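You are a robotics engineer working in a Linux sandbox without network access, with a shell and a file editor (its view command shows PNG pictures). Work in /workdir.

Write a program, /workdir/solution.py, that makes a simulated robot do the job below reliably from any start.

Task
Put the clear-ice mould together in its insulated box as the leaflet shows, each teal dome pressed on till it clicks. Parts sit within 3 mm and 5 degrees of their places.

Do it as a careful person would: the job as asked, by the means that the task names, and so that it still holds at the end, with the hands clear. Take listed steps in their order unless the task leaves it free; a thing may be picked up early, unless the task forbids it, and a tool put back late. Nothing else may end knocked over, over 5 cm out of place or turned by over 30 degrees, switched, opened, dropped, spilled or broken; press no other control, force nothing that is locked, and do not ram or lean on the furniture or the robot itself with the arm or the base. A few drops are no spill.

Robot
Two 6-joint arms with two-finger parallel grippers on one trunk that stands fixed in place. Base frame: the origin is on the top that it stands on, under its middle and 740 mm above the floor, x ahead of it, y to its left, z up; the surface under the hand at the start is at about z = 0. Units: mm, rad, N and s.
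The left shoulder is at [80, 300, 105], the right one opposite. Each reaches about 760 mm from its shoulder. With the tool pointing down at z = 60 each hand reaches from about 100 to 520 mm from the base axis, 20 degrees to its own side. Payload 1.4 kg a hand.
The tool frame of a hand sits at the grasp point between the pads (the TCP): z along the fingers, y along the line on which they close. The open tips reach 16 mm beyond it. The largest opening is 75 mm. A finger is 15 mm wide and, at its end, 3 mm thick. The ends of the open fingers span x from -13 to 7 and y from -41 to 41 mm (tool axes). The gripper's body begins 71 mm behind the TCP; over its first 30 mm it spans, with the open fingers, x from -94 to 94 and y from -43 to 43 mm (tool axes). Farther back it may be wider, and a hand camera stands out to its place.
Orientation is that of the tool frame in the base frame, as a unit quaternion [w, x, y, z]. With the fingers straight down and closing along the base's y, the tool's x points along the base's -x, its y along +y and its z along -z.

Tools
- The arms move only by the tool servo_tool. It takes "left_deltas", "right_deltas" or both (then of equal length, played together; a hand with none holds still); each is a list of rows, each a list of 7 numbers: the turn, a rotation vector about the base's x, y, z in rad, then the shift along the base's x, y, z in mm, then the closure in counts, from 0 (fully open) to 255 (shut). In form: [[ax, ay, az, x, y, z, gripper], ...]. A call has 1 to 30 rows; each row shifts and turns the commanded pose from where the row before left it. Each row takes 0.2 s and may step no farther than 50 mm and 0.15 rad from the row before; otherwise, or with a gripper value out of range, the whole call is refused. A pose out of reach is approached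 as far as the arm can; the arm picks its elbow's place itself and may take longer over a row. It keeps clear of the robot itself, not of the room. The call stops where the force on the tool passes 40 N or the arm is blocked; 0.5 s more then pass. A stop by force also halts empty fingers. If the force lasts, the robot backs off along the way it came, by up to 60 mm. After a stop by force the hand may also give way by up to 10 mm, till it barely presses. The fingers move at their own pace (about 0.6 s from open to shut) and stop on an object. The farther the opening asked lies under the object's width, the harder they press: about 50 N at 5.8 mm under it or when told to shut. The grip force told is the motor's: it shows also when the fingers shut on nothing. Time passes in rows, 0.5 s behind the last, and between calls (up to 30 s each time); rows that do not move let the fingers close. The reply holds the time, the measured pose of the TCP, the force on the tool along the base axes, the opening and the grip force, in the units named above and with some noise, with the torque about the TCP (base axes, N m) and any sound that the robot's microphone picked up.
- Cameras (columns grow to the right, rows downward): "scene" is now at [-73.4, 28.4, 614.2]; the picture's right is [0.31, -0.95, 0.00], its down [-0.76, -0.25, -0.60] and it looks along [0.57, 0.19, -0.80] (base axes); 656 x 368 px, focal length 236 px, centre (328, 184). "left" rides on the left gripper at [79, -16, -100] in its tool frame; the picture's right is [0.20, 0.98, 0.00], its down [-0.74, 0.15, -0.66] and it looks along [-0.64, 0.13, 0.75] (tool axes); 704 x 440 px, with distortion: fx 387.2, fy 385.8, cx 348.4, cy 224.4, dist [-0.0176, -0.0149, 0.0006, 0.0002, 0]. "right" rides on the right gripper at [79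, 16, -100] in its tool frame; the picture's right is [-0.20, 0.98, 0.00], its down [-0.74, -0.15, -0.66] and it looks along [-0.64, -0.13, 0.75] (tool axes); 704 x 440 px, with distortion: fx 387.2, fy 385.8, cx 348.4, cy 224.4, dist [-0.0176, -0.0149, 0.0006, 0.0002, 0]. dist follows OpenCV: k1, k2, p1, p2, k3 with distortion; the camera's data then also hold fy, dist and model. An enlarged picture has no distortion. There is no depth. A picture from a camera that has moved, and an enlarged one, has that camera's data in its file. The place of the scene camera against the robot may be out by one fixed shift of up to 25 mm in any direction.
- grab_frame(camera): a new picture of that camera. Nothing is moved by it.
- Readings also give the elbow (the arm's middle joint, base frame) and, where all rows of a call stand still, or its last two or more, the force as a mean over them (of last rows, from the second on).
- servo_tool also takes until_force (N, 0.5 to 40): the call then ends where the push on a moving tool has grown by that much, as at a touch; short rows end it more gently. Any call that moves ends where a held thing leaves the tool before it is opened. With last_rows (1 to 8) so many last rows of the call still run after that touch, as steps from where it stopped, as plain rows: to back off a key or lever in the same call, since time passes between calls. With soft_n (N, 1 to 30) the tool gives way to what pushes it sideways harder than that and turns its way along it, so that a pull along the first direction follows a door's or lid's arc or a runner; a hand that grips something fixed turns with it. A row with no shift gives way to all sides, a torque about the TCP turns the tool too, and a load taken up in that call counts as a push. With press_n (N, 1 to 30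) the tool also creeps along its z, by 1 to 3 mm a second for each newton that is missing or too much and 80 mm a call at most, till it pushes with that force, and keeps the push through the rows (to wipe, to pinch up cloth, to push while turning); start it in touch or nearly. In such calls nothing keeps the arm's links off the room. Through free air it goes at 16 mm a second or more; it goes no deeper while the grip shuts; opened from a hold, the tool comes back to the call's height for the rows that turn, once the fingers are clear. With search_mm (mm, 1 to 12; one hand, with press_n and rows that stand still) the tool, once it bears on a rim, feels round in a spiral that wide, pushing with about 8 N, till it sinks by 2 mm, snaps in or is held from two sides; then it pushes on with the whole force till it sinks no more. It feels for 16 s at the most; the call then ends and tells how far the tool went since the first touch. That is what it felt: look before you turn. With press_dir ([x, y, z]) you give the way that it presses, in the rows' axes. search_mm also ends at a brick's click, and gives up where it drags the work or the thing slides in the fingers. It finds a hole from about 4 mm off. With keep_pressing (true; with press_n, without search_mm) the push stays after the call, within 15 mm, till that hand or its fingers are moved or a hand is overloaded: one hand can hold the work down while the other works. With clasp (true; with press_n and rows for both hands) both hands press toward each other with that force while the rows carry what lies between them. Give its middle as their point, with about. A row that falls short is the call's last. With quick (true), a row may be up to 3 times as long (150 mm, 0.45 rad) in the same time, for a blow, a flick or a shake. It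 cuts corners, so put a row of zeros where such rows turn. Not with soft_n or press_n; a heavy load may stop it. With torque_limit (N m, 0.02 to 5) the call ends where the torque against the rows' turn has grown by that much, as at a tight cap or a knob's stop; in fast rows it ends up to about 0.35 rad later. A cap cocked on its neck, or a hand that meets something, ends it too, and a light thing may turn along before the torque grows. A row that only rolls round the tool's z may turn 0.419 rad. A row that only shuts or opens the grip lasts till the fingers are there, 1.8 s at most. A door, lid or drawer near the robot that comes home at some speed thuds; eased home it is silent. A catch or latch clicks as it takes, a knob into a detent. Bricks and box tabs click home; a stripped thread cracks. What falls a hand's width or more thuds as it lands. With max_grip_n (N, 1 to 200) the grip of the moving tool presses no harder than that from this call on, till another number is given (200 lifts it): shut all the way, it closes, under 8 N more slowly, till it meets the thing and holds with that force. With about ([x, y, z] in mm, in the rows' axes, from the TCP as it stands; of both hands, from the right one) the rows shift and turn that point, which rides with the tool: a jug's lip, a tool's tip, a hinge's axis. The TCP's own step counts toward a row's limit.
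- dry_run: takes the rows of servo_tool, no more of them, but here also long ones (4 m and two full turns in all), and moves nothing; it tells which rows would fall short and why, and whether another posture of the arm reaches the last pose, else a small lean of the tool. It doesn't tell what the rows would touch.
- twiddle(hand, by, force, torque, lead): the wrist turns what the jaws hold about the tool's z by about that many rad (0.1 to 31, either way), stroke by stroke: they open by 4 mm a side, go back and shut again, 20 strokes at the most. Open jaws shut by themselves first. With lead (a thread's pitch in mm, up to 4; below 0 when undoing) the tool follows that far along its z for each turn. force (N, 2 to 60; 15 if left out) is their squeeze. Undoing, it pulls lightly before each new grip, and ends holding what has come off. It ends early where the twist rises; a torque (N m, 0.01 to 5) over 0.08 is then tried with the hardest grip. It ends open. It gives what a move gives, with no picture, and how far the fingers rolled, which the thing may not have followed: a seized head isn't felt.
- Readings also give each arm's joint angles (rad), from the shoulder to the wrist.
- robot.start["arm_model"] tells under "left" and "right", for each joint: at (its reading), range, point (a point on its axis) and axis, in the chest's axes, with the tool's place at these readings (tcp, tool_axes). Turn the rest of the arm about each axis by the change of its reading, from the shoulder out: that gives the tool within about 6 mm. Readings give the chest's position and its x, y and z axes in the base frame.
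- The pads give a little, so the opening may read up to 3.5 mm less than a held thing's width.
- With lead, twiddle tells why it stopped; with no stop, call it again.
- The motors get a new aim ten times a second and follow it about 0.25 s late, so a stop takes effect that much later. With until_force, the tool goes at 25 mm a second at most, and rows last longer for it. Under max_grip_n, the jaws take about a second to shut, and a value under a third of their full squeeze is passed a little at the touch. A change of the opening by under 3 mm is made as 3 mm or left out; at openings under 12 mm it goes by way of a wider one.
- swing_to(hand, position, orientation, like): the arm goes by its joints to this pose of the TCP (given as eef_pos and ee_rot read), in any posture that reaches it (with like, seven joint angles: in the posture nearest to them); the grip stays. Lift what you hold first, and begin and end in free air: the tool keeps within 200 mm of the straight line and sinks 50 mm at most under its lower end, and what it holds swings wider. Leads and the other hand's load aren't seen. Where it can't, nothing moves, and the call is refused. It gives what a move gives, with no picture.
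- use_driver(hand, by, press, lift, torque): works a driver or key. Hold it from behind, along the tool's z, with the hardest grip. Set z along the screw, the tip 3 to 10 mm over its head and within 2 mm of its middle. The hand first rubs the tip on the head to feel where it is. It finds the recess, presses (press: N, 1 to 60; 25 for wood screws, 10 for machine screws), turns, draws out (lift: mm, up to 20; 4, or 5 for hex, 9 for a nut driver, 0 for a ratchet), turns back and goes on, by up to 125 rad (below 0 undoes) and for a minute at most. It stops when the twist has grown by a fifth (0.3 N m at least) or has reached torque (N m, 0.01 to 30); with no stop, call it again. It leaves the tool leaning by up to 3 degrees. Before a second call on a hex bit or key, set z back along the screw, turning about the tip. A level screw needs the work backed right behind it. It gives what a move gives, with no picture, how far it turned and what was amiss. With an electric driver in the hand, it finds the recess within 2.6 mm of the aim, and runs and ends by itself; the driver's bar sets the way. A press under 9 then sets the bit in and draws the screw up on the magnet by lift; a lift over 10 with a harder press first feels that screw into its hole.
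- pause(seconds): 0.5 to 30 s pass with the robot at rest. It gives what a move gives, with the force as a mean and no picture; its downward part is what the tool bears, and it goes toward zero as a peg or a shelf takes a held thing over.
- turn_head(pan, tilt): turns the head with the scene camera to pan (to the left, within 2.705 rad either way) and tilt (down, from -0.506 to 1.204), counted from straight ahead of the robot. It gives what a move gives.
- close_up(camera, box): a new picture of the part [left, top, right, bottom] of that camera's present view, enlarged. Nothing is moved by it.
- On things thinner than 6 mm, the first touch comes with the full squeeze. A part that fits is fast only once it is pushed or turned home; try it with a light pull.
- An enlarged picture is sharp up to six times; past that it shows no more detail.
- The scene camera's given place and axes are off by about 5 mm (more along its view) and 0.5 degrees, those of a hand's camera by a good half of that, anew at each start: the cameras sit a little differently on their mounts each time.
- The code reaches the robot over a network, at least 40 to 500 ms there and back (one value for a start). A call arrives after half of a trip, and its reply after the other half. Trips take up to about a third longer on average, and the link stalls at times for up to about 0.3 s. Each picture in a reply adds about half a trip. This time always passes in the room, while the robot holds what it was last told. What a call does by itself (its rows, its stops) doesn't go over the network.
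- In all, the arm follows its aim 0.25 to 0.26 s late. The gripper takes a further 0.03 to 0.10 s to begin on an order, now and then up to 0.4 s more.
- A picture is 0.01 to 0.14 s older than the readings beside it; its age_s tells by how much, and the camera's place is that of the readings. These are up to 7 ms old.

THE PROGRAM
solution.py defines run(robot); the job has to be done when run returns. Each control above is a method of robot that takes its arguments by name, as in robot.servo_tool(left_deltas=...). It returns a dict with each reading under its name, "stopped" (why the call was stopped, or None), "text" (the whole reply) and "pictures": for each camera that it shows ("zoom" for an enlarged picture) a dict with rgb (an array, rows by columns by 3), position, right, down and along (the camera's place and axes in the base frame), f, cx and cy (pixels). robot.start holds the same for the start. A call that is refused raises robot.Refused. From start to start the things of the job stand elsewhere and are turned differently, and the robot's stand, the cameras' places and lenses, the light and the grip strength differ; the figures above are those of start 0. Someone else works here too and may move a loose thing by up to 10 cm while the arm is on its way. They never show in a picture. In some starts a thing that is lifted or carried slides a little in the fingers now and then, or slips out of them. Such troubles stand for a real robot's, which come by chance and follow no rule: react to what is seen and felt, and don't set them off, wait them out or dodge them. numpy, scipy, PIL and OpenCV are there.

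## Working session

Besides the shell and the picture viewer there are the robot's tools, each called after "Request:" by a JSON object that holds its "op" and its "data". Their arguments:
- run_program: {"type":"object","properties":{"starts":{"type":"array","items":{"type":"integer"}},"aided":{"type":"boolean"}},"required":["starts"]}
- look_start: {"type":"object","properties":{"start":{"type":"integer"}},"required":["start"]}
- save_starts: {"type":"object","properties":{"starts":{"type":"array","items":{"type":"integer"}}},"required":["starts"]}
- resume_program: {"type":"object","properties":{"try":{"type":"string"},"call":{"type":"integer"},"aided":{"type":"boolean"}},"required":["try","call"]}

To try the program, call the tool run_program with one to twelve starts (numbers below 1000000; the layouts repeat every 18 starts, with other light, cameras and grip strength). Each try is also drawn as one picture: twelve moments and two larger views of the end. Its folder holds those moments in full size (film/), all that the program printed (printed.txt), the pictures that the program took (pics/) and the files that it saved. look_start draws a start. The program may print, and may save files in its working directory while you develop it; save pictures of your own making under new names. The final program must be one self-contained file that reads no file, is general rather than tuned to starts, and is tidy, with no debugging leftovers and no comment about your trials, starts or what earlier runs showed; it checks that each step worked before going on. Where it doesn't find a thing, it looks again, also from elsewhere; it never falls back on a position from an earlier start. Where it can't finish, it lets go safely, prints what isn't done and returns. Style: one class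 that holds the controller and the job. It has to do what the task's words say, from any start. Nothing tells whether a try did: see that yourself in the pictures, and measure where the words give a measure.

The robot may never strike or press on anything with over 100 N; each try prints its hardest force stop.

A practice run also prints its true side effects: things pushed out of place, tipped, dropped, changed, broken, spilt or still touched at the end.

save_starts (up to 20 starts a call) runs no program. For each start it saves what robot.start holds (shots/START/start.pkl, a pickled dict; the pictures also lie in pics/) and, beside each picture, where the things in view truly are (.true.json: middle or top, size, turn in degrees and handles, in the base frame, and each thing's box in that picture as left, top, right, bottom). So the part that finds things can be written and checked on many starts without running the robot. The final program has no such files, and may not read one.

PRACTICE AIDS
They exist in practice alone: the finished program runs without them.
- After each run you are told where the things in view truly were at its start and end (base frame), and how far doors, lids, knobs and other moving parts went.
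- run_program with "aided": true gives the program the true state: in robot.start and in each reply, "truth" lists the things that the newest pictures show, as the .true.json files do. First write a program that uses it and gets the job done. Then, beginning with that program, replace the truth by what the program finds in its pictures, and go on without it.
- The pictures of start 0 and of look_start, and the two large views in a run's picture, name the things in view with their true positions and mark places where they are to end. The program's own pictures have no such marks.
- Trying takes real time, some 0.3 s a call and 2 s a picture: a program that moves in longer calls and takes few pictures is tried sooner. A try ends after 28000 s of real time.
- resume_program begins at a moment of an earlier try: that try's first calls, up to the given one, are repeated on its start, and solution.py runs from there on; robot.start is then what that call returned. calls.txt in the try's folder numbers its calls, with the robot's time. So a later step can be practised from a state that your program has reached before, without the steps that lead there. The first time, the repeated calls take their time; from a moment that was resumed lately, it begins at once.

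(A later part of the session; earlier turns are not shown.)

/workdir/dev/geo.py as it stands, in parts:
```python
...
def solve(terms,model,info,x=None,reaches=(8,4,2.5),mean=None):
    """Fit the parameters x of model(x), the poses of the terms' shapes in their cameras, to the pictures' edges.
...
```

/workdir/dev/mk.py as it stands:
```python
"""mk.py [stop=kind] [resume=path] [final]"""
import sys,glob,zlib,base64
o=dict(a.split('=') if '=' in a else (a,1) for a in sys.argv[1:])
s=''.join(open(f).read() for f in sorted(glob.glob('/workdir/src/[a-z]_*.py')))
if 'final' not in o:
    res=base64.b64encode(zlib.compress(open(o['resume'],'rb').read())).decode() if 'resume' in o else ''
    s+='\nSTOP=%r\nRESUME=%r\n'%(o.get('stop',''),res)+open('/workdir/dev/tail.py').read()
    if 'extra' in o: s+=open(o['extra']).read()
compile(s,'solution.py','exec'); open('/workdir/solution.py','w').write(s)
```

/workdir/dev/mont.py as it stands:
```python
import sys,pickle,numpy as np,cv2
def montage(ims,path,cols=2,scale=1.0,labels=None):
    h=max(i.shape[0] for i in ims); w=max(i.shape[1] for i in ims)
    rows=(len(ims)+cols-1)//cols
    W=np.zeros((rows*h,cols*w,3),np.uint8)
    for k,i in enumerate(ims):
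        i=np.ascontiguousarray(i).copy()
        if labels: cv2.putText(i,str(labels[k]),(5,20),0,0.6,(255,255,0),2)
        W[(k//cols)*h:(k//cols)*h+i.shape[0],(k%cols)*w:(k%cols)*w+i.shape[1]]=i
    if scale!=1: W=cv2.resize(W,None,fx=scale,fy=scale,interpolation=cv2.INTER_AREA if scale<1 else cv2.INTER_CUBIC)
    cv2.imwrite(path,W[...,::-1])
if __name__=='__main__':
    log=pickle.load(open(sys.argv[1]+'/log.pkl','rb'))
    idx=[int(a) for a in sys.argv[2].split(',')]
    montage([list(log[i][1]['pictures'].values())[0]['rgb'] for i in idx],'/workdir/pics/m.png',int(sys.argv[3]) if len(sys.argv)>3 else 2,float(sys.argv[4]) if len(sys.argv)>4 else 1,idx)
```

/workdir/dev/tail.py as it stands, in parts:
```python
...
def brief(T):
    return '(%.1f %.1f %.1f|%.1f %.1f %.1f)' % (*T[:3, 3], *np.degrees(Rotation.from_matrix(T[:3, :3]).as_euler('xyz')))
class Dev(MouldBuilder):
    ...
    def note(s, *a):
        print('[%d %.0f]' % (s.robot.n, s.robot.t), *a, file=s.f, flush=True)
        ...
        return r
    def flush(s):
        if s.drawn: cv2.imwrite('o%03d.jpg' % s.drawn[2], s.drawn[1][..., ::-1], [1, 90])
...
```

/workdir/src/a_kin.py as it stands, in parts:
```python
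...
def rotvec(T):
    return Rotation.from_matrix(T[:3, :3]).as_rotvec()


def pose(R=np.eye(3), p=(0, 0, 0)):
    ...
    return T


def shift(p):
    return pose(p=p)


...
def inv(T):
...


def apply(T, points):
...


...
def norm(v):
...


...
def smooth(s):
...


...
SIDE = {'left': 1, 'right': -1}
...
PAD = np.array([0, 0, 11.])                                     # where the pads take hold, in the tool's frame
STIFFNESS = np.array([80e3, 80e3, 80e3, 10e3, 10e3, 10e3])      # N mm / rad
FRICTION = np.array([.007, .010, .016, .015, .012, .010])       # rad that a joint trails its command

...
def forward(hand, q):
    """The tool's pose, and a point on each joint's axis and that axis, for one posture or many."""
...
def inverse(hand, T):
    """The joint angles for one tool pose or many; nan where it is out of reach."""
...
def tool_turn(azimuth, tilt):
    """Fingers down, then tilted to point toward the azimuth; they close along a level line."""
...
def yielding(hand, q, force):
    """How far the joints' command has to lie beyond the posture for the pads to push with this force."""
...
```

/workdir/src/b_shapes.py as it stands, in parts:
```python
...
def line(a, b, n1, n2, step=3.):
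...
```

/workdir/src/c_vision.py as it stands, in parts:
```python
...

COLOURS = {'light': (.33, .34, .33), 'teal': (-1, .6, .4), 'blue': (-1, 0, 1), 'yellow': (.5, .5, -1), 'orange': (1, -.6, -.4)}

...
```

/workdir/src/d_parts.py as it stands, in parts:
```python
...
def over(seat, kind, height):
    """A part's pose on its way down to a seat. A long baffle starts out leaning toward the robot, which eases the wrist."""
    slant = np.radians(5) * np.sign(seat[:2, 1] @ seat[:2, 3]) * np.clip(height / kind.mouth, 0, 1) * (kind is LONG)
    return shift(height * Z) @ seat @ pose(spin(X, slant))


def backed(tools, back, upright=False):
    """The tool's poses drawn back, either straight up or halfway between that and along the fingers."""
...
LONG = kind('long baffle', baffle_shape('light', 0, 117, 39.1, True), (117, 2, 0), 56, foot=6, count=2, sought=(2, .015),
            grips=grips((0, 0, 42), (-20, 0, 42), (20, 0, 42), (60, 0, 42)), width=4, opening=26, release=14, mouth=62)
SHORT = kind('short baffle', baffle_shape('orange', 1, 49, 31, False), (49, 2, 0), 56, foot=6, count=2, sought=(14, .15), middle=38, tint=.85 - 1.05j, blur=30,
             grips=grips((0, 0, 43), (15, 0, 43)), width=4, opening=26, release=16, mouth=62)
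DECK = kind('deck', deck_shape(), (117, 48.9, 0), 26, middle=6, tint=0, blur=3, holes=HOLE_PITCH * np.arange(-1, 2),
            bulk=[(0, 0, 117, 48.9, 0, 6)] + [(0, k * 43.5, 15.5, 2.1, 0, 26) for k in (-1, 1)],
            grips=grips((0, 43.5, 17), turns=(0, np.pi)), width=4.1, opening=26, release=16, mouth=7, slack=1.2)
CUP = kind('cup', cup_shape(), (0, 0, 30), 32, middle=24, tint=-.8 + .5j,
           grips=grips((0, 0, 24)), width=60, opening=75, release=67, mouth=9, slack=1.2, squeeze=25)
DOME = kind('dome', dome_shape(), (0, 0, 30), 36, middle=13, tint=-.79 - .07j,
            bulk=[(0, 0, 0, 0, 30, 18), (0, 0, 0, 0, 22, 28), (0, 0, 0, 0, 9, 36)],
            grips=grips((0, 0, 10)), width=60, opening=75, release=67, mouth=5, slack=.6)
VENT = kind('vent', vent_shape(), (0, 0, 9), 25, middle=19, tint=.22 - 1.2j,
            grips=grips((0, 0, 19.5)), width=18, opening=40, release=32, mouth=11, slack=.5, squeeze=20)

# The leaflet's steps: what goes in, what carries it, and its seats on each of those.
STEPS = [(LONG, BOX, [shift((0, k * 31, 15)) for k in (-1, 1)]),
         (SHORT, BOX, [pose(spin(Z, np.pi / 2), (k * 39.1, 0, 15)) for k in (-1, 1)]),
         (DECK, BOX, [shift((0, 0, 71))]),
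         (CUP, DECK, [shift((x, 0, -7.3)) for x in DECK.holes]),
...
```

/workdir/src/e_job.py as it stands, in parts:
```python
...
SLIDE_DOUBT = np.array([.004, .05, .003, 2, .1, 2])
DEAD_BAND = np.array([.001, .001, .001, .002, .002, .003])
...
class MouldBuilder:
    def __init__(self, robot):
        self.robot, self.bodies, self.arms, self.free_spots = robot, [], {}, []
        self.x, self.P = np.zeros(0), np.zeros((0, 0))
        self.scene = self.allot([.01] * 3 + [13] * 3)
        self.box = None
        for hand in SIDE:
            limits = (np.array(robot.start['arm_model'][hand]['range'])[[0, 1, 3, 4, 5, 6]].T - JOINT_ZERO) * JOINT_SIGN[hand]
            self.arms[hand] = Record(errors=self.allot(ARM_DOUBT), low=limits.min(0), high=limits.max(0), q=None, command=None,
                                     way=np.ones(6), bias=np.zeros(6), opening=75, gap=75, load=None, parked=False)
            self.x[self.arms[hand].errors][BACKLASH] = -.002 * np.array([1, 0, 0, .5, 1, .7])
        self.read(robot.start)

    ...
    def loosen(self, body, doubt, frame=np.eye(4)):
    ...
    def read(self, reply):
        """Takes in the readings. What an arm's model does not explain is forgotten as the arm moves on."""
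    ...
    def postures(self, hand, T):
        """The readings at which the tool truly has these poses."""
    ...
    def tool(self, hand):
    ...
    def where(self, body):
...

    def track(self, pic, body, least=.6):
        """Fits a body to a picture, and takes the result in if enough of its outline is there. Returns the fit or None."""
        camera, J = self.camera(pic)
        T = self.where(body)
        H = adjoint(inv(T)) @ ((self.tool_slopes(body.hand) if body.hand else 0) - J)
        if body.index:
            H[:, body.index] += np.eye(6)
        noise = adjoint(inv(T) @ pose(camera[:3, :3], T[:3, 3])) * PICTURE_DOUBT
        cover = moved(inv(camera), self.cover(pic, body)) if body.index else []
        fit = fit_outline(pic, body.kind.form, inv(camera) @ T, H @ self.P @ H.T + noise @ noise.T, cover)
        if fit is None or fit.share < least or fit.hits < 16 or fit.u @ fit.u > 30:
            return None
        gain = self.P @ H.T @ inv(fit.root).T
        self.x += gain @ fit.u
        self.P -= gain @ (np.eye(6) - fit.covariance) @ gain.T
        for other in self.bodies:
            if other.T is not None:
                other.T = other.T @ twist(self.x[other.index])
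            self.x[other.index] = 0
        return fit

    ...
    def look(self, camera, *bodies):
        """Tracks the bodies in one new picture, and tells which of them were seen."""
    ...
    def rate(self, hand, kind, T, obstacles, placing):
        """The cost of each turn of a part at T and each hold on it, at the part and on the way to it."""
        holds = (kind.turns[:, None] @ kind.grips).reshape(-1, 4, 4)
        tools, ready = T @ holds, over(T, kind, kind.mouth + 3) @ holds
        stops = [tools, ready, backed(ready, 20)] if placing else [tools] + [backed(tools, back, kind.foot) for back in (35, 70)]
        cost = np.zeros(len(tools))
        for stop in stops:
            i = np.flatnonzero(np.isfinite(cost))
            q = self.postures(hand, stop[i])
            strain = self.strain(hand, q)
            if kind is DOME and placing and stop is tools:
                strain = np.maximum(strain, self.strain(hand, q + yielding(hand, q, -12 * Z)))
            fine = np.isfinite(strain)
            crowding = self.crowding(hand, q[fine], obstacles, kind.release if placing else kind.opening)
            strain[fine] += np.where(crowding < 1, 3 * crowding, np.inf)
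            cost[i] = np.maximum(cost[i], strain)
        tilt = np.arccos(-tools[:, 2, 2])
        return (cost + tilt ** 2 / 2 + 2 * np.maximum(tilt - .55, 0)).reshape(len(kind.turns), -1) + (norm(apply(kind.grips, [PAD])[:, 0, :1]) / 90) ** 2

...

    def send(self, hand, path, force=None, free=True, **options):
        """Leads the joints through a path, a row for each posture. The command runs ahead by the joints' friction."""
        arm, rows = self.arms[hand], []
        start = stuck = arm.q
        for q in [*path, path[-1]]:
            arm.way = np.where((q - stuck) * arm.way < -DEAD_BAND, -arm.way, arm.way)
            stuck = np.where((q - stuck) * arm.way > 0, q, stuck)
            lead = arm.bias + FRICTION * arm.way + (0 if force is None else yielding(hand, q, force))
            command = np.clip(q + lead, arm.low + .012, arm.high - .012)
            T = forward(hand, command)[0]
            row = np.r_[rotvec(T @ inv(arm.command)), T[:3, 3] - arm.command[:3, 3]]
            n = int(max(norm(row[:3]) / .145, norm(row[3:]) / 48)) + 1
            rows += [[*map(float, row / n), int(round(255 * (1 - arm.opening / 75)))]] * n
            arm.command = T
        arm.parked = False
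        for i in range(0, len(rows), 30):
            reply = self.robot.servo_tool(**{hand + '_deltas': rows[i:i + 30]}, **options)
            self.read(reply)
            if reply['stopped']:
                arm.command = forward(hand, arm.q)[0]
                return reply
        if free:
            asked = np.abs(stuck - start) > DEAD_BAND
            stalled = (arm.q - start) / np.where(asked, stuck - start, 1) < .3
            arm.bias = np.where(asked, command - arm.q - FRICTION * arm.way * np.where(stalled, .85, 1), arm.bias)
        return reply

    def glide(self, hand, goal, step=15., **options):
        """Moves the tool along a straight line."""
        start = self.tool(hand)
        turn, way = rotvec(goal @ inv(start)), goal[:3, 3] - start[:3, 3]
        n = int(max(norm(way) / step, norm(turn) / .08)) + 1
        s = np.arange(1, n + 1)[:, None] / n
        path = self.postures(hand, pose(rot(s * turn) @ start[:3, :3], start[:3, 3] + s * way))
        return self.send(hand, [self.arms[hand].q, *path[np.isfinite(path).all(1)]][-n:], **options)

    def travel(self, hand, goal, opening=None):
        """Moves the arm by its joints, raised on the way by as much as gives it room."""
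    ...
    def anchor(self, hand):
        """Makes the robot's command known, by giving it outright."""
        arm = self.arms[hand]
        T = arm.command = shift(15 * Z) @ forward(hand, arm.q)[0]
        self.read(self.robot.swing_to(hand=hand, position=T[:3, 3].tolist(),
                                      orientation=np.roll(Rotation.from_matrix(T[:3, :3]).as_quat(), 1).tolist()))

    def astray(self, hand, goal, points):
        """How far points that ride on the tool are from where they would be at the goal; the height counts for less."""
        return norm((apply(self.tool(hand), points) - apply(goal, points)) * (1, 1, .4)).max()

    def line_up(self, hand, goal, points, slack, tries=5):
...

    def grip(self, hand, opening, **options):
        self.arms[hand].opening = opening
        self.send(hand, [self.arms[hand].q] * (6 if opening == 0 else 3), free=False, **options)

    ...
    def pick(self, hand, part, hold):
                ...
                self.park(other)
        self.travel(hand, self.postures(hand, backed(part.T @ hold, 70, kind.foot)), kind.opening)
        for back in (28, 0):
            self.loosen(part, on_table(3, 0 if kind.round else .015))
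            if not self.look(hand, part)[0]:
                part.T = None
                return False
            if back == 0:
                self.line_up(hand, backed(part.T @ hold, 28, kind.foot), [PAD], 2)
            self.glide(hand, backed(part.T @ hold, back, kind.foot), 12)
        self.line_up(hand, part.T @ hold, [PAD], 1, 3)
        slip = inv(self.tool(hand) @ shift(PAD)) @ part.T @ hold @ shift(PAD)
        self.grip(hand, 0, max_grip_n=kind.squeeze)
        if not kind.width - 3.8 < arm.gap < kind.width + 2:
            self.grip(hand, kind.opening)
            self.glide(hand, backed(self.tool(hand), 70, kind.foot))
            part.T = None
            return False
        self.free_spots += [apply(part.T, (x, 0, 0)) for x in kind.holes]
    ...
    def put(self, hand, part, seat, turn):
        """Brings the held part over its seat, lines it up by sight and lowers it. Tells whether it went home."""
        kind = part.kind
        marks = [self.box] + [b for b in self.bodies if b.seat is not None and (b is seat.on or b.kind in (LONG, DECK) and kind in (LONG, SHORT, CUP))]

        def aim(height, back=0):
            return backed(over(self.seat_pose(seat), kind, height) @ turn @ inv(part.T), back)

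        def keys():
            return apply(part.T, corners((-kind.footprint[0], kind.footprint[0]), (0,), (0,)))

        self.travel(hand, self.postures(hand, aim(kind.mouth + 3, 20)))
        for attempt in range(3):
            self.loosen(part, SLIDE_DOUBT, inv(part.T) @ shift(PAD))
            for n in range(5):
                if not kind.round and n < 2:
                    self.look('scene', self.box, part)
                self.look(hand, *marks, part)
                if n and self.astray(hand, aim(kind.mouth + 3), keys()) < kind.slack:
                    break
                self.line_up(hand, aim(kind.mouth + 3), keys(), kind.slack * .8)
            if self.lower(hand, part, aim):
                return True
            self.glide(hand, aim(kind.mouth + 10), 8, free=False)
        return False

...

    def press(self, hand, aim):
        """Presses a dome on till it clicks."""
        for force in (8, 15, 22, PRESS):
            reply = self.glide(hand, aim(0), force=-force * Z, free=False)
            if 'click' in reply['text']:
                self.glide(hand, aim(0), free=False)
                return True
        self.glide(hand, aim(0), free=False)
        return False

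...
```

```bash
cd /workdir; cat > dev/x_fric.py <<'E'

def run(robot):
    j = Dev(robot); L = []
    for h in SIDE: j.anchor(h)
    def raw(cmds, tag):
        kw = {}
        for h in SIDE:
            a = j.arms[h]; rows = []
            for c in cmds:
                T = forward(h, c * np.array([SIDE[h], 1, 1, 1, SIDE[h], SIDE[h]]))[0]
                rows.append([*map(float, np.r_[rotvec(T @ inv(a.command)), T[:3, 3] - a.command[:3, 3]]), 0]); a.command = T
            kw[h + '_deltas'] = rows
        r = robot.servo_tool(**kw); j.read(r)
        L.append((tag, len(cmds), cmds[-1].copy(), j.arms['left'].q.copy(), j.arms['right'].q * np.array([-1, 1, 1, 1, -1, -1]), r['time_s']))
    c = inverse('left', j.arms['left'].command)
    for k, (p, az, tilt) in enumerate((((430, 300, 150), 0, .3), ((300, 420, 140), .5, 0.))):
        g = inverse('left', pose(tool_turn(az, tilt), p)) + [0, 0, 0, 0, .2, .5]
        raw([c + (g - c) * s for s in smooth(np.arange(1, 21) / 20)], 'go'); c = g
        sg = np.array([1, 1, 1, -1, 1, 1])
        for d, n in ((1, 14), (-1, 24), (1, 10)) if k == 0 else ():
            for i in range(n):
                c = c + d * sg * .003; raw([c], 'step%d' % k)
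        for rows, size in ((1, .045), (4, .045), (8, .045), (4, .08), (8, .08), (4, .036)):
            for d in (1, -1, 1, -1):
                raw([c + d * sg * size * s for s in np.arange(1, rows + 1) / rows], 'ramp%d' % k); c = c + d * sg * size
    pickle.dump(L, open('fric.pkl', 'wb'))
E
python3 dev/mk.py extra=dev/x_fric.py
```

```text
(no output)
```

Request:
{"op": "run_program", "data": {"starts": [9,5]}}

```text
start 9: the program ran to its end; ended at 124 s after 100 calls; force stops 0; side effects: none; picture: runs/009_start9/film.png
truly, at the start (base frame, mm): long baffle middle [362.0, 442.0, 34.0], turned -160.0 degrees; short baffle middle [325.0, 351.0, 34.0], turned -160.0 degrees; long baffle middle [374.0, 408.0, 34.0], turned -160.0 degrees; short baffle middle [449.0, 397.0, 34.0], turned -160.0 degrees; mould deck middle [250.0, 150.0, 13.0], turned -90.0 degrees; lower ball mould middle [288.0, -33.0, 16.0], turned 84.0 degrees; overflow vent middle [40.0, -86.0, 13.0], turned 108.0 degrees; lower ball mould middle [417.0, -46.0, 16.0], turned -173.0 degrees; overflow vent middle [142.0, -224.0, 13.0], turned 57.0 degrees; lower ball mould middle [355.0, -140.0, 16.0], turned 159.0 degrees; overflow vent middle [238.0, -148.0, 13.0], turned 5.0 degrees; upper ball mould middle [145.0, 195.0, 18.0], turned 93.0 degrees; upper ball mould middle [250.0, -238.0, 18.0], turned -4.0 degrees; upper ball mould middle [549.0, -153.0, 18.0], turned 114.0 degrees; button plate middle [390.0, -265.0, 17.0], turned 0.0 degrees; plate rest middle [390.0, -265.0, 7.0], turned 0.0 degrees
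truly, at the end (base frame, mm): long baffle middle [362.0, 442.0, 34.0], turned -160.0 degrees; short baffle middle [325.0, 351.0, 34.0], turned -160.0 degrees; long baffle middle [374.0, 408.0, 34.0], turned -160.0 degrees; short baffle middle [449.0, 397.0, 34.0], turned -160.0 degrees; mould deck middle [250.0, 150.0, 13.0], turned -90.0 degrees; lower ball mould middle [288.0, -33.0, 16.0], turned 84.0 degrees; overflow vent middle [40.0, -86.0, 13.0], turned 108.0 degrees; lower ball mould middle [417.0, -46.0, 16.0], turned -173.0 degrees; overflow vent middle [142.0, -224.0, 13.0], turned 57.0 degrees; lower ball mould middle [355.0, -140.0, 16.0], turned 159.0 degrees; overflow vent middle [238.0, -148.0, 13.0], turned 5.0 degrees; upper ball mould middle [145.0, 195.0, 18.0], turned 93.0 degrees; upper ball mould middle [250.0, -238.0, 18.0], turned -4.0 degrees; upper ball mould middle [549.0, -153.0, 18.0], turned 114.0 degrees; valve spool middle [264.0, -437.0, 22.0], turned 90.0 degrees; soda gun middle [390.0, -505.0, 55.0], turned -90.0 degrees

start 5: the program ran to its end; ended at 142 s after 100 calls; force stops 0; side effects: none; picture: runs/009_start5/film.png
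truly, at the start (base frame, mm): long baffle middle [398.0, 292.0, 34.0], turned 177.0 degrees; short baffle middle [328.0, 224.0, 34.0], turned 177.0 degrees; long baffle middle [396.0, 256.0, 34.0], turned 177.0 degrees; short baffle middle [460.0, 216.0, 34.0], turned 177.0 degrees; mould deck middle [199.0, -6.0, 13.0], turned 95.0 degrees; lower ball mould middle [50.0, -137.0, 16.0], turned 120.0 degrees; overflow vent middle [187.0, -203.0, 13.0], turned -20.0 degrees; lower ball mould middle [387.0, -202.0, 16.0], turned -44.0 degrees; overflow vent middle [297.0, -106.0, 13.0], turned -101.0 degrees; lower ball mould middle [516.0, -218.0, 16.0], turned 57.0 degrees; overflow vent middle [307.0, -193.0, 13.0], turned -5.0 degrees; upper ball mould middle [325.0, -318.0, 18.0], turned 64.0 degrees; upper ball mould middle [429.0, -316.0, 18.0], turned 97.0 degrees; upper ball mould middle [575.0, -329.0, 18.0], turned -50.0 degrees; baffle holder middle [396.0, 256.0, 10.0], turned -93.0 degrees; button plate middle [440.0, -415.0, 17.0], turned 0.0 degrees
truly, at the end (base frame, mm): long baffle middle [398.0, 292.0, 34.0], turned 177.0 degrees; short baffle middle [328.0, 224.0, 34.0], turned 177.0 degrees; long baffle middle [396.0, 256.0, 34.0], turned 177.0 degrees; short baffle middle [460.0, 216.0, 34.0], turned 177.0 degrees; mould deck middle [199.0, -6.0, 13.0], turned 95.0 degrees; lower ball mould middle [50.0, -137.0, 16.0], turned 120.0 degrees; overflow vent middle [187.0, -203.0, 13.0], turned -20.0 degrees; lower ball mould middle [387.0, -202.0, 16.0], turned -44.0 degrees; overflow vent middle [297.0, -106.0, 13.0], turned -101.0 degrees; lower ball mould middle [516.0, -218.0, 16.0], turned 57.0 degrees; overflow vent middle [307.0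, -193.0, 13.0], turned -5.0 degrees; upper ball mould middle [325.0, -318.0, 18.0], turned 64.0 degrees; upper ball mould middle [429.0, -316.0, 18.0], turned 97.0 degrees; upper ball mould middle [575.0, -329.0, 18.0], turned -50.0 degrees; valve spool middle [314.0, -455.0, 22.0], turned 90.0 degrees; valve spring middle [266.0, -455.0, 16.0], turned 90.0 degrees
```

```bash
cd /workdir/dev; python3 -c "import matplotlib; print(matplotlib.__version__)"; cat > m2.py <<'E'
from lib import *
W,H=300,200
im=np.full((H*2+10,W*6,3),255,np.uint8)
cols=[(255,0,0),(0,150,0),(0,0,255),(200,0,200)]
k=0
for run in ('009_start9','009_start5'):
    L=pickle.load(open('../runs/%s/fric.pkl'%run,'rb'))
    for hi in (3,4):
        S=[l for l in L if l[0]=='step0']
        e=np.array([l[2]-l[hi] for l in S])*1e3
        for j in range(6):
            pts=np.c_[j*W+10+np.arange(len(e))*5.5,H-e[:,j]*6].astype(np.int32)
            cv2.polylines(im,[pts],False,cols[k],1)
        for tag in ('ramp0','ramp1'):
            S=[l for l in L if l[0]==tag]; e=np.array([l[2]-l[hi] for l in S]).reshape(6,4,6)*1e3*[1,1,1,-1,1,1]
            print(run,hi,tag,' | '.join(' '.join('%3.0f'%x for x in (r[2]-r[3])/2) for r in e),'bias',np.round((e[4,2]+e[4,3])/2))
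        k+=1
for j in range(6):
    for v in range(-30,31,10): cv2.line(im,(j*W+5,H-v*6),(j*W+W-15,H-v*6),(0,0,0) if v==0 else (210,210,210),1)
cv2.imwrite('../pics/m.png',im)
E
python3 m2.py
```

```text
009_start9 3 ramp0   1  16  21  18  15  13 |   6  21  10  12  13  12 |   5  21   6   8  13  14 |   4  17  12  12  14  13 |   6  20  16  17  13  10 |   7  17  11  12  11  11 bias [-3. -1. -3.  0.  4.  2.]
009_start9 3 ramp1   4  18  18  15  17  17 |   8  17  14  11  11  11 |   8  18  13  11  11  11 |   7  18  13  15  14  14 |   9  16  17  14  12   9 |   6  17  13  11  14  11 bias [-1.  1. -5. -1.  3.  2.]
009_start9 4 ramp0   1  19  13  13  14  12 |   3  20  18  17  15  11 |   4  21  13  11  14  11 |   2  19  11  13  14  12 |   4  19  12  11  13  16 |   8  17  19  16   8  10 bias [ 1.  0. -6. -4. -0.  1.]
009_start9 4 ramp1   2  15  15  14  15  16 |   4  22   8   9  13  12 |   5  18  15  10  12  12 |   4  10  17  15  15  14 |   4  16  14  10  14  11 |   6  17  11   8  11  12 bias [-3. -3. -2.  1.  1.  3.]
009_start5 3 ramp0   5  22  13  14  15  12 |   5  23   9   9  14  10 |   6  22   9   8  13  12 |   4  21   9  10  15  12 |   4  21  14  12  14  14 |   6  16  17  15  12  13 bias [-0. -2. -3. -1.  3.  1.]
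009_start5 3 ramp1   5  20  12  11  15  15 |   8  18  13   7  12  12 |   7  18  16   9  13  13 |   5  16   9   7  15  14 |   4  20  10   6  15  13 |   7  17  15  10  10  11 bias [-2.  1. -8. -2.  1. -1.]
009_start5 4 ramp0   1  17  19  16  16  16 |   9  21  14  12  13  12 |   4  21  17  14  16  12 |   1  19  10  10  16  17 |   4  17  18  15  15  15 |   6  17  14  11  15  15 bias [ 1. -2. -3. -1.  0.  2.]
009_start5 4 ramp1   5  14  17  15  15  14 |   7  14  16  12  13  12 |   4  15  16  12  15  12 |   6  20  11  10  13  15 |   5  15  18  13  14  12 |   8  17  15  10  12  11 bias [-2. -1. -3.  1.  3.  2.]Traceback (most recent call last):
  File "<string>", line 1, in <module>
    import matplotlib; print(matplotlib.__version__)
    ^^^^^^^^^^^^^^^^^
ModuleNotFoundError: No module named 'matplotlib'
```

View /workdir/pics/m.png

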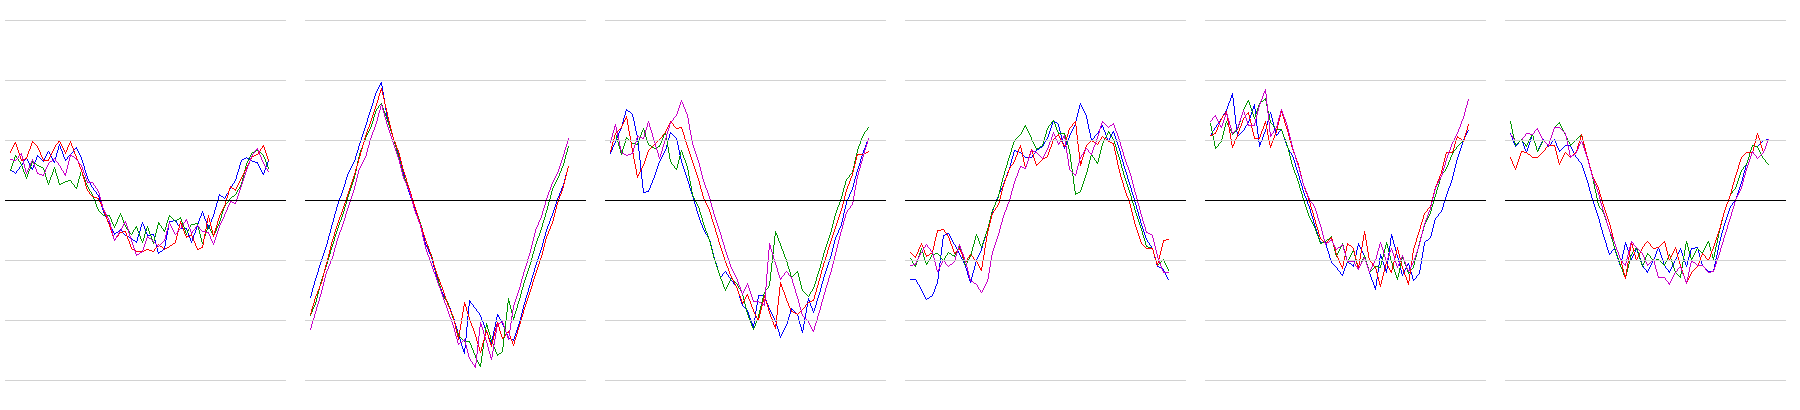

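```bash
cd /workdir
python3 - <<'E'
import re
def sub(f,a,b,n=1):
    s=open(f).read(); assert s.count(a)>=1,(f,a); open(f,'w').write(s.replace(a,b) if n==0 else s.replace(a,b,n))
def cut(f,a,b,new):
    s=open(f).read(); i=s.index(a); j=s.index(b,i); open(f,'w').write(s[:i]+new+s[j:])
A,C,D,J='src/a_kin.py','src/c_vision.py','src/d_parts.py','src/e_job.py'
sub(A,"FRICTION = np.array([.007, .010, .016, .015, .012, .010])       # rad that a joint trails its command","FRICTION = np.array([.006, .017, .014, .011, .012, .010])       # rad that a joint trails its command\nDROOP = np.array([0, -.001, -.004, -.001, 0, 0])")
sub(C,"'yellow': (.5, .5, -1), 'orange': (1, -.6, -.4)","'yellow': (-.3, 1.2, -1.2), 'orange': (1.3, -1.6, 0)")
sub(D,"k * 31, 15))","k * 31, 16))"); sub(D,"k * 39.1, 0, 15))","k * 39.1, 0, 16))"); sub(D,"(0, 0, 71)","(0, 0, 72)")
sub(D,"release=14, mouth=62","release=14, stages=(65, 58, 45, 30, 15)")
sub(D,"release=16, mouth=62","release=16, stages=(65, 59, 46, 32, 16)")
sub(D,"mouth=7, ","stages=(10,), "); sub(D,"mouth=9, ","stages=(16, 7), "); sub(D,"mouth=5, ","stages=(8,), "); sub(D,"mouth=11, ","stages=(15, 7), ")
sub(D,"height / kind.mouth","height / 62")
sub(J,"kind.mouth + 3","kind.stages[0]",0)
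sub(J,"kind.mouth + 10","kind.stages[0] + 7",0)
sub(J,"""q=None, command=None,
                                     way=np.ones(6), bias=np.zeros(6), opening=75""","""q=None, command=None,
                                     aim=None, opening=75""")
cut(J,"    def send(","    def glide(",'''    def send(self, hand, path, force=None, **options):
        """Leads the joints through a path. A joint's aim runs ahead of it by its friction, and further where it stalled."""
        arm, rows = self.arms[hand], []
        last = arm.q
        for q in [*path, path[-1]]:
            way = np.sign(q - last) * (np.abs(q - last) > DEAD_BAND)
            more = .7 * np.clip((arm.aim - last - DROOP) * way - FRICTION, 0, FRICTION / 2)
            arm.aim, last = np.where(way, q + DROOP + (FRICTION + more) * way, arm.aim), np.where(way, q, last)
            T = forward(hand, np.clip(arm.aim + (0 if force is None else yielding(hand, q, force)), arm.low + .012, arm.high - .012))[0]
            row = np.r_[rotvec(T @ inv(arm.command)), T[:3, 3] - arm.command[:3, 3]]
            n = int(max(norm(row[:3]) / .145, norm(row[3:]) / 48)) + 1
            rows += [[*map(float, row / n), int(round(255 * (1 - arm.opening / 75)))]] * n
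            arm.command = T
        arm.parked = False
        for i in range(0, len(rows), 30):
            reply = self.robot.servo_tool(**{hand + '_deltas': rows[i:i + 30]}, **options)
            self.read(reply)
            if reply['stopped']:
                arm.command, arm.aim = forward(hand, arm.q)[0], arm.q
                break
        return reply

''')
sub(J,"        T = arm.command = shift(15 * Z) @ forward(hand, arm.q)[0]\n","        T = arm.command = shift(15 * Z) @ forward(hand, arm.q)[0]\n        arm.aim = inverse(hand, T)\n")
cut(J,"    def astray(","    def grip(",'''    def line_up(self, hand, goal, points, slack, tries=6):
        """Brings points that ride on the tool to where they are at the goal. The fine work is done by the wrist alone,
        as the big joints move in jerks. Tells whether they were there already."""
        arm = self.arms[hand]
        for n in range(tries):
            at = apply(self.tool(hand), points)
            miss = apply(goal, points) - at
            low = abs(miss[:, 2].mean()) > 2.5
            if norm(miss[:, :2]).max() < slack and not low:
                return n == 0
            if norm(miss.mean(0)) > 4.5 and n < 2:
                self.glide(hand, goal, 3)
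                continue
            _, pivots, axes = forward(hand, arm.q)
            J = (np.cross(axes, at[:, None] - pivots).transpose(0, 2, 1) * [0, low, 0, 1, 1, 1] * [[1], [1], [low]]).reshape(-1, 6)
            self.send(hand, [arm.q + .85 * np.linalg.solve(J.T @ J + 15 ** 2 * np.eye(6), J.T @ miss.ravel())])
        return False

''')
sub(J,", free=False","",0)
sub(J,"self.line_up(hand, backed(part.T @ hold, 28, kind.foot), [PAD], 2)","self.line_up(hand, backed(part.T @ hold, 28, kind.foot), [PAD], 2.5)")
sub(J,"kind.foot), 12)\n        self.line_up(hand, part.T @ hold, [PAD], 1, 3)","kind.foot), 8)\n        self.line_up(hand, part.T @ hold, [PAD] if kind.round else [PAD - 30 * X, PAD + 30 * X], .8, 4)")
sub(J,"def track(self, pic, body, least=.6)","def track(self, pic, body, least=.52)")
cut(J,"        def keys():","    def press(",'''        self.travel(hand, self.postures(hand, aim(kind.stages[0], 20)))
        for attempt in range(3):
            self.loosen(part, SLIDE_DOUBT, inv(part.T) @ shift(PAD))
            for n in range(5):
                if not kind.round and n < 2:
                    self.look('scene', self.box, part)
                self.look(hand, *marks, part)
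                if self.line_up(hand, aim(kind.stages[0]), self.keys(part), kind.slack) and n:
                    break
            if self.lower(hand, part, aim):
                return True
            self.glide(hand, aim(kind.stages[0] + 7), 8)
        return False

    def keys(self, part):
        """The ends of a held part's foot, in the tool's frame."""
        return apply(part.T, np.outer((-1, 1), X) * part.kind.footprint[0])

    def lower(self, hand, part, aim):
        kind = part.kind

        def above(height):
            return self.where(part)[2, 3] - (aim(height) @ part.T)[2, 3]

        for high, low in zip(kind.stages, kind.stages[1:] + (0,)):
            goal = shift(-(above(high) + 1.5 * (low == 0)) * Z) @ aim(low) @ inv(aim(high)) @ self.tool(hand)
            self.glide(hand, goal, 3)
            for force in (4, 8):
                if above(low) > (4 if low else 2):
                    self.glide(hand, goal, force=-force * Z)
            if above(low) > (6 if kind is DOME else 4):
                return False
            if low:
                self.line_up(hand, shift(above(low) * Z) @ aim(low), self.keys(part), kind.slack, 3)
        return kind is not DOME or self.press(hand, aim)

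''')
T='dev/tail.py'
cut(T,"    def send(","    def flush(",'''    def send(s, hand, path, force=None, **o):
        a = s.arms[hand]; q0 = a.q.copy(); r = super().send(hand, path, force, **o)
        cq = inverse(hand, a.command); e = forward(hand, a.q)[0][:3, 3] - forward(hand, path[-1])[0][:3, 3]
        s.moves.append(dict(n=s.robot.n, hand=hand, q0=q0, path=np.array(path), q=a.q.copy(), cmd=cq, force=force, F=a.force))
        s.note('    move', hand[0], len(path), brief(s.where(a.load)) if a.load else 'z %.1f' % s.tool(hand)[2, 3], 'e', e, 'eq', np.round((a.q - path[-1]) * 1e3).astype(int), 'F', np.round(a.force).astype(int), 'gap', a.gap, '' if force is None else 'push %.0f' % norm(force))
        return r
''')
E
python3 dev/mk.py
```

```text
(no output)
```

Request:
{"op": "run_program", "data": {"starts": [9,0]}}

```text
start 9: the program ran to its end; ended at 371 s after 291 calls; force stops 0; side effects: im low0 is still touched; picture: runs/010_start9/film.png
truly, at the start (base frame, mm): long baffle middle [362.0, 442.0, 34.0], turned -160.0 degrees; short baffle middle [325.0, 351.0, 34.0], turned -160.0 degrees; long baffle middle [374.0, 408.0, 34.0], turned -160.0 degrees; short baffle middle [449.0, 397.0, 34.0], turned -160.0 degrees; mould deck middle [250.0, 150.0, 13.0], turned -90.0 degrees; lower ball mould middle [288.0, -33.0, 16.0], turned 84.0 degrees; overflow vent middle [40.0, -86.0, 13.0], turned 108.0 degrees; lower ball mould middle [417.0, -46.0, 16.0], turned -173.0 degrees; overflow vent middle [142.0, -224.0, 13.0], turned 57.0 degrees; lower ball mould middle [355.0, -140.0, 16.0], turned 159.0 degrees; overflow vent middle [238.0, -148.0, 13.0], turned 5.0 degrees; upper ball mould middle [145.0, 195.0, 18.0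], turned 93.0 degrees; upper ball mould middle [250.0, -238.0, 18.0], turned -4.0 degrees; upper ball mould middle [549.0, -153.0, 18.0], turned 114.0 degrees; button plate middle [390.0, -265.0, 17.0], turned 0.0 degrees; plate rest middle [390.0, -265.0, 7.0], turned 0.0 degrees
truly, at the end (base frame, mm): long baffle middle [379.0, 150.0, 44.0], turned 90.0 degrees; long baffle middle [441.0, 150.0, 44.0], turned 90.0 degrees; short baffle middle [410.0, 189.0, 44.0], turned 180.0 degrees; mould deck middle [409.0, 151.0, 88.0], turned -91.0 degrees; lower ball mould middle [270.0, -43.0, 84.0], turned 84.0 degrees; overflow vent middle [40.0, -86.0, 13.0], turned 108.0 degrees; lower ball mould middle [407.0, 73.0, 78.0], turned 123.0 degrees; overflow vent middle [142.0, -224.0, 13.0], turned 57.0 degrees; lower ball mould middle [446.0, -135.0, 16.0], turned 158.0 degrees; overflow vent middle [238.0, -148.0, 13.0], turned 5.0 degrees; upper ball mould middle [145.0, 195.0, 18.0], turned 93.0 degrees; upper ball mould middle [250.0, -238.0, 18.0], turned -4.0 degrees; upper ball mould middle [549.0, -153.0, 18.0], turned 114.0 degrees; vent holder middle [117.0, -33.0, 7.0], turned -84.0 degrees; insulated box middle [410.0, 150.0, 39.0], turned -90.0 degrees; button plate middle [390.0, -265.0, 17.0], turned 0.0 degrees
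9, in f
    r = getattr(super(Dev, s), name)(*a, **k); s.note(name.upper(), r)
  File "solution.py", line 1045, in put
    self.travel(hand, self.postures(hand, aim(kind.stages[0], 20)))
    ~~~~~~~~~~~^^^^^^^^^^^^^^^^^^^^^^^^^^^^^^^^^^^^^^^^^^^^^^^^^^^^
  File "solution.py", line 956, in travel
    _, path, pace = best
    ^^^^^^^^^^^^^
ValueError: not enough values to unpack (expected 3, got 2)

calls 291 robot s 371.3 real s 746

start 0: the program ran to its end; ended at 578 s after 435 calls; force stops 0; side effects: none; picture: runs/010_start0/film.png
truly, at the start (base frame, mm): long baffle middle [446.0, 334.0, 34.0], turned 172.0 degrees; short baffle middle [371.0, 272.0, 34.0], turned 172.0 degrees; long baffle middle [441.0, 298.0, 34.0], turned 172.0 degrees; short baffle middle [502.0, 254.0, 34.0], turned 172.0 degrees; mould deck middle [304.0, 56.0, 13.0], turned -89.0 degrees; lower ball mould middle [337.0, -136.0, 16.0], turned 0.0 degrees; overflow vent middle [145.0, -160.0, 13.0], turned 54.0 degrees; lower ball mould middle [173.0, 48.0, 16.0], turned -159.0 degrees; overflow vent middle [185.0, -234.0, 13.0], turned 180.0 degrees; lower ball mould middle [445.0, -143.0, 16.0], turned 111.0 degrees; overflow vent middle [472.0, -284.0, 13.0], turned -4.0 degrees; upper ball mould middle [538.0, -138.0, 18.0], turned 170.0 degrees; upper ball mould middle [400.0, -240.0, 18.0], turned 100.0 degrees; upper ball mould middle [611.0, -265.0, 18.0], turned -143.0 degrees; baffle holder middle [441.0, 298.0, 10.0], turned -98.0 degrees; button plate middle [440.0, -365.0, 17.0], turned 0.0 degrees
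truly, at the end (base frame, mm): long baffle middle [429.0, 50.0, 44.0], turned 90.0 degrees; short baffle middle [460.0, 12.0, 44.0], turned 180.0 degrees; long baffle middle [491.0, 50.0, 44.0], turned 90.0 degrees; mould deck middle [460.0, 49.0, 85.0], turned -90.0 degrees; lower ball mould middle [460.0, 49.0, 75.0], turned 29.0 degrees; overflow vent middle [145.0, -160.0, 13.0], turned 54.0 degrees; lower ball mould middle [461.0, 127.0, 75.0], turned -178.0 degrees; overflow vent middle [185.0, -234.0, 13.0], turned 180.0 degrees; lower ball mould middle [460.0, -28.0, 75.0], turned 165.0 degrees; overflow vent middle [472.0, -284.0, 13.0], turned -4.0 degrees; upper ball mould middle [461.0, 127.0, 105.0], turned 156.0 degrees; upper ball mould middle [400.0, -240.0, 18.0], turned 100.0 degrees; upper ball mould middle [611.0, -265.0, 18.0], turned -143.0 degrees; lid finial middle [345.0, 535.0, 17.0], turned 90.0 degrees; strainer nut middle [430.0, 535.0, 34.0], turned 90.0 degrees; stem sleeve middle [430.0, 625.0, 50.0], turned 90.0 degrees
Not finished: a dome did not go in
calls 435 robot s 577.6 real s 1234
```

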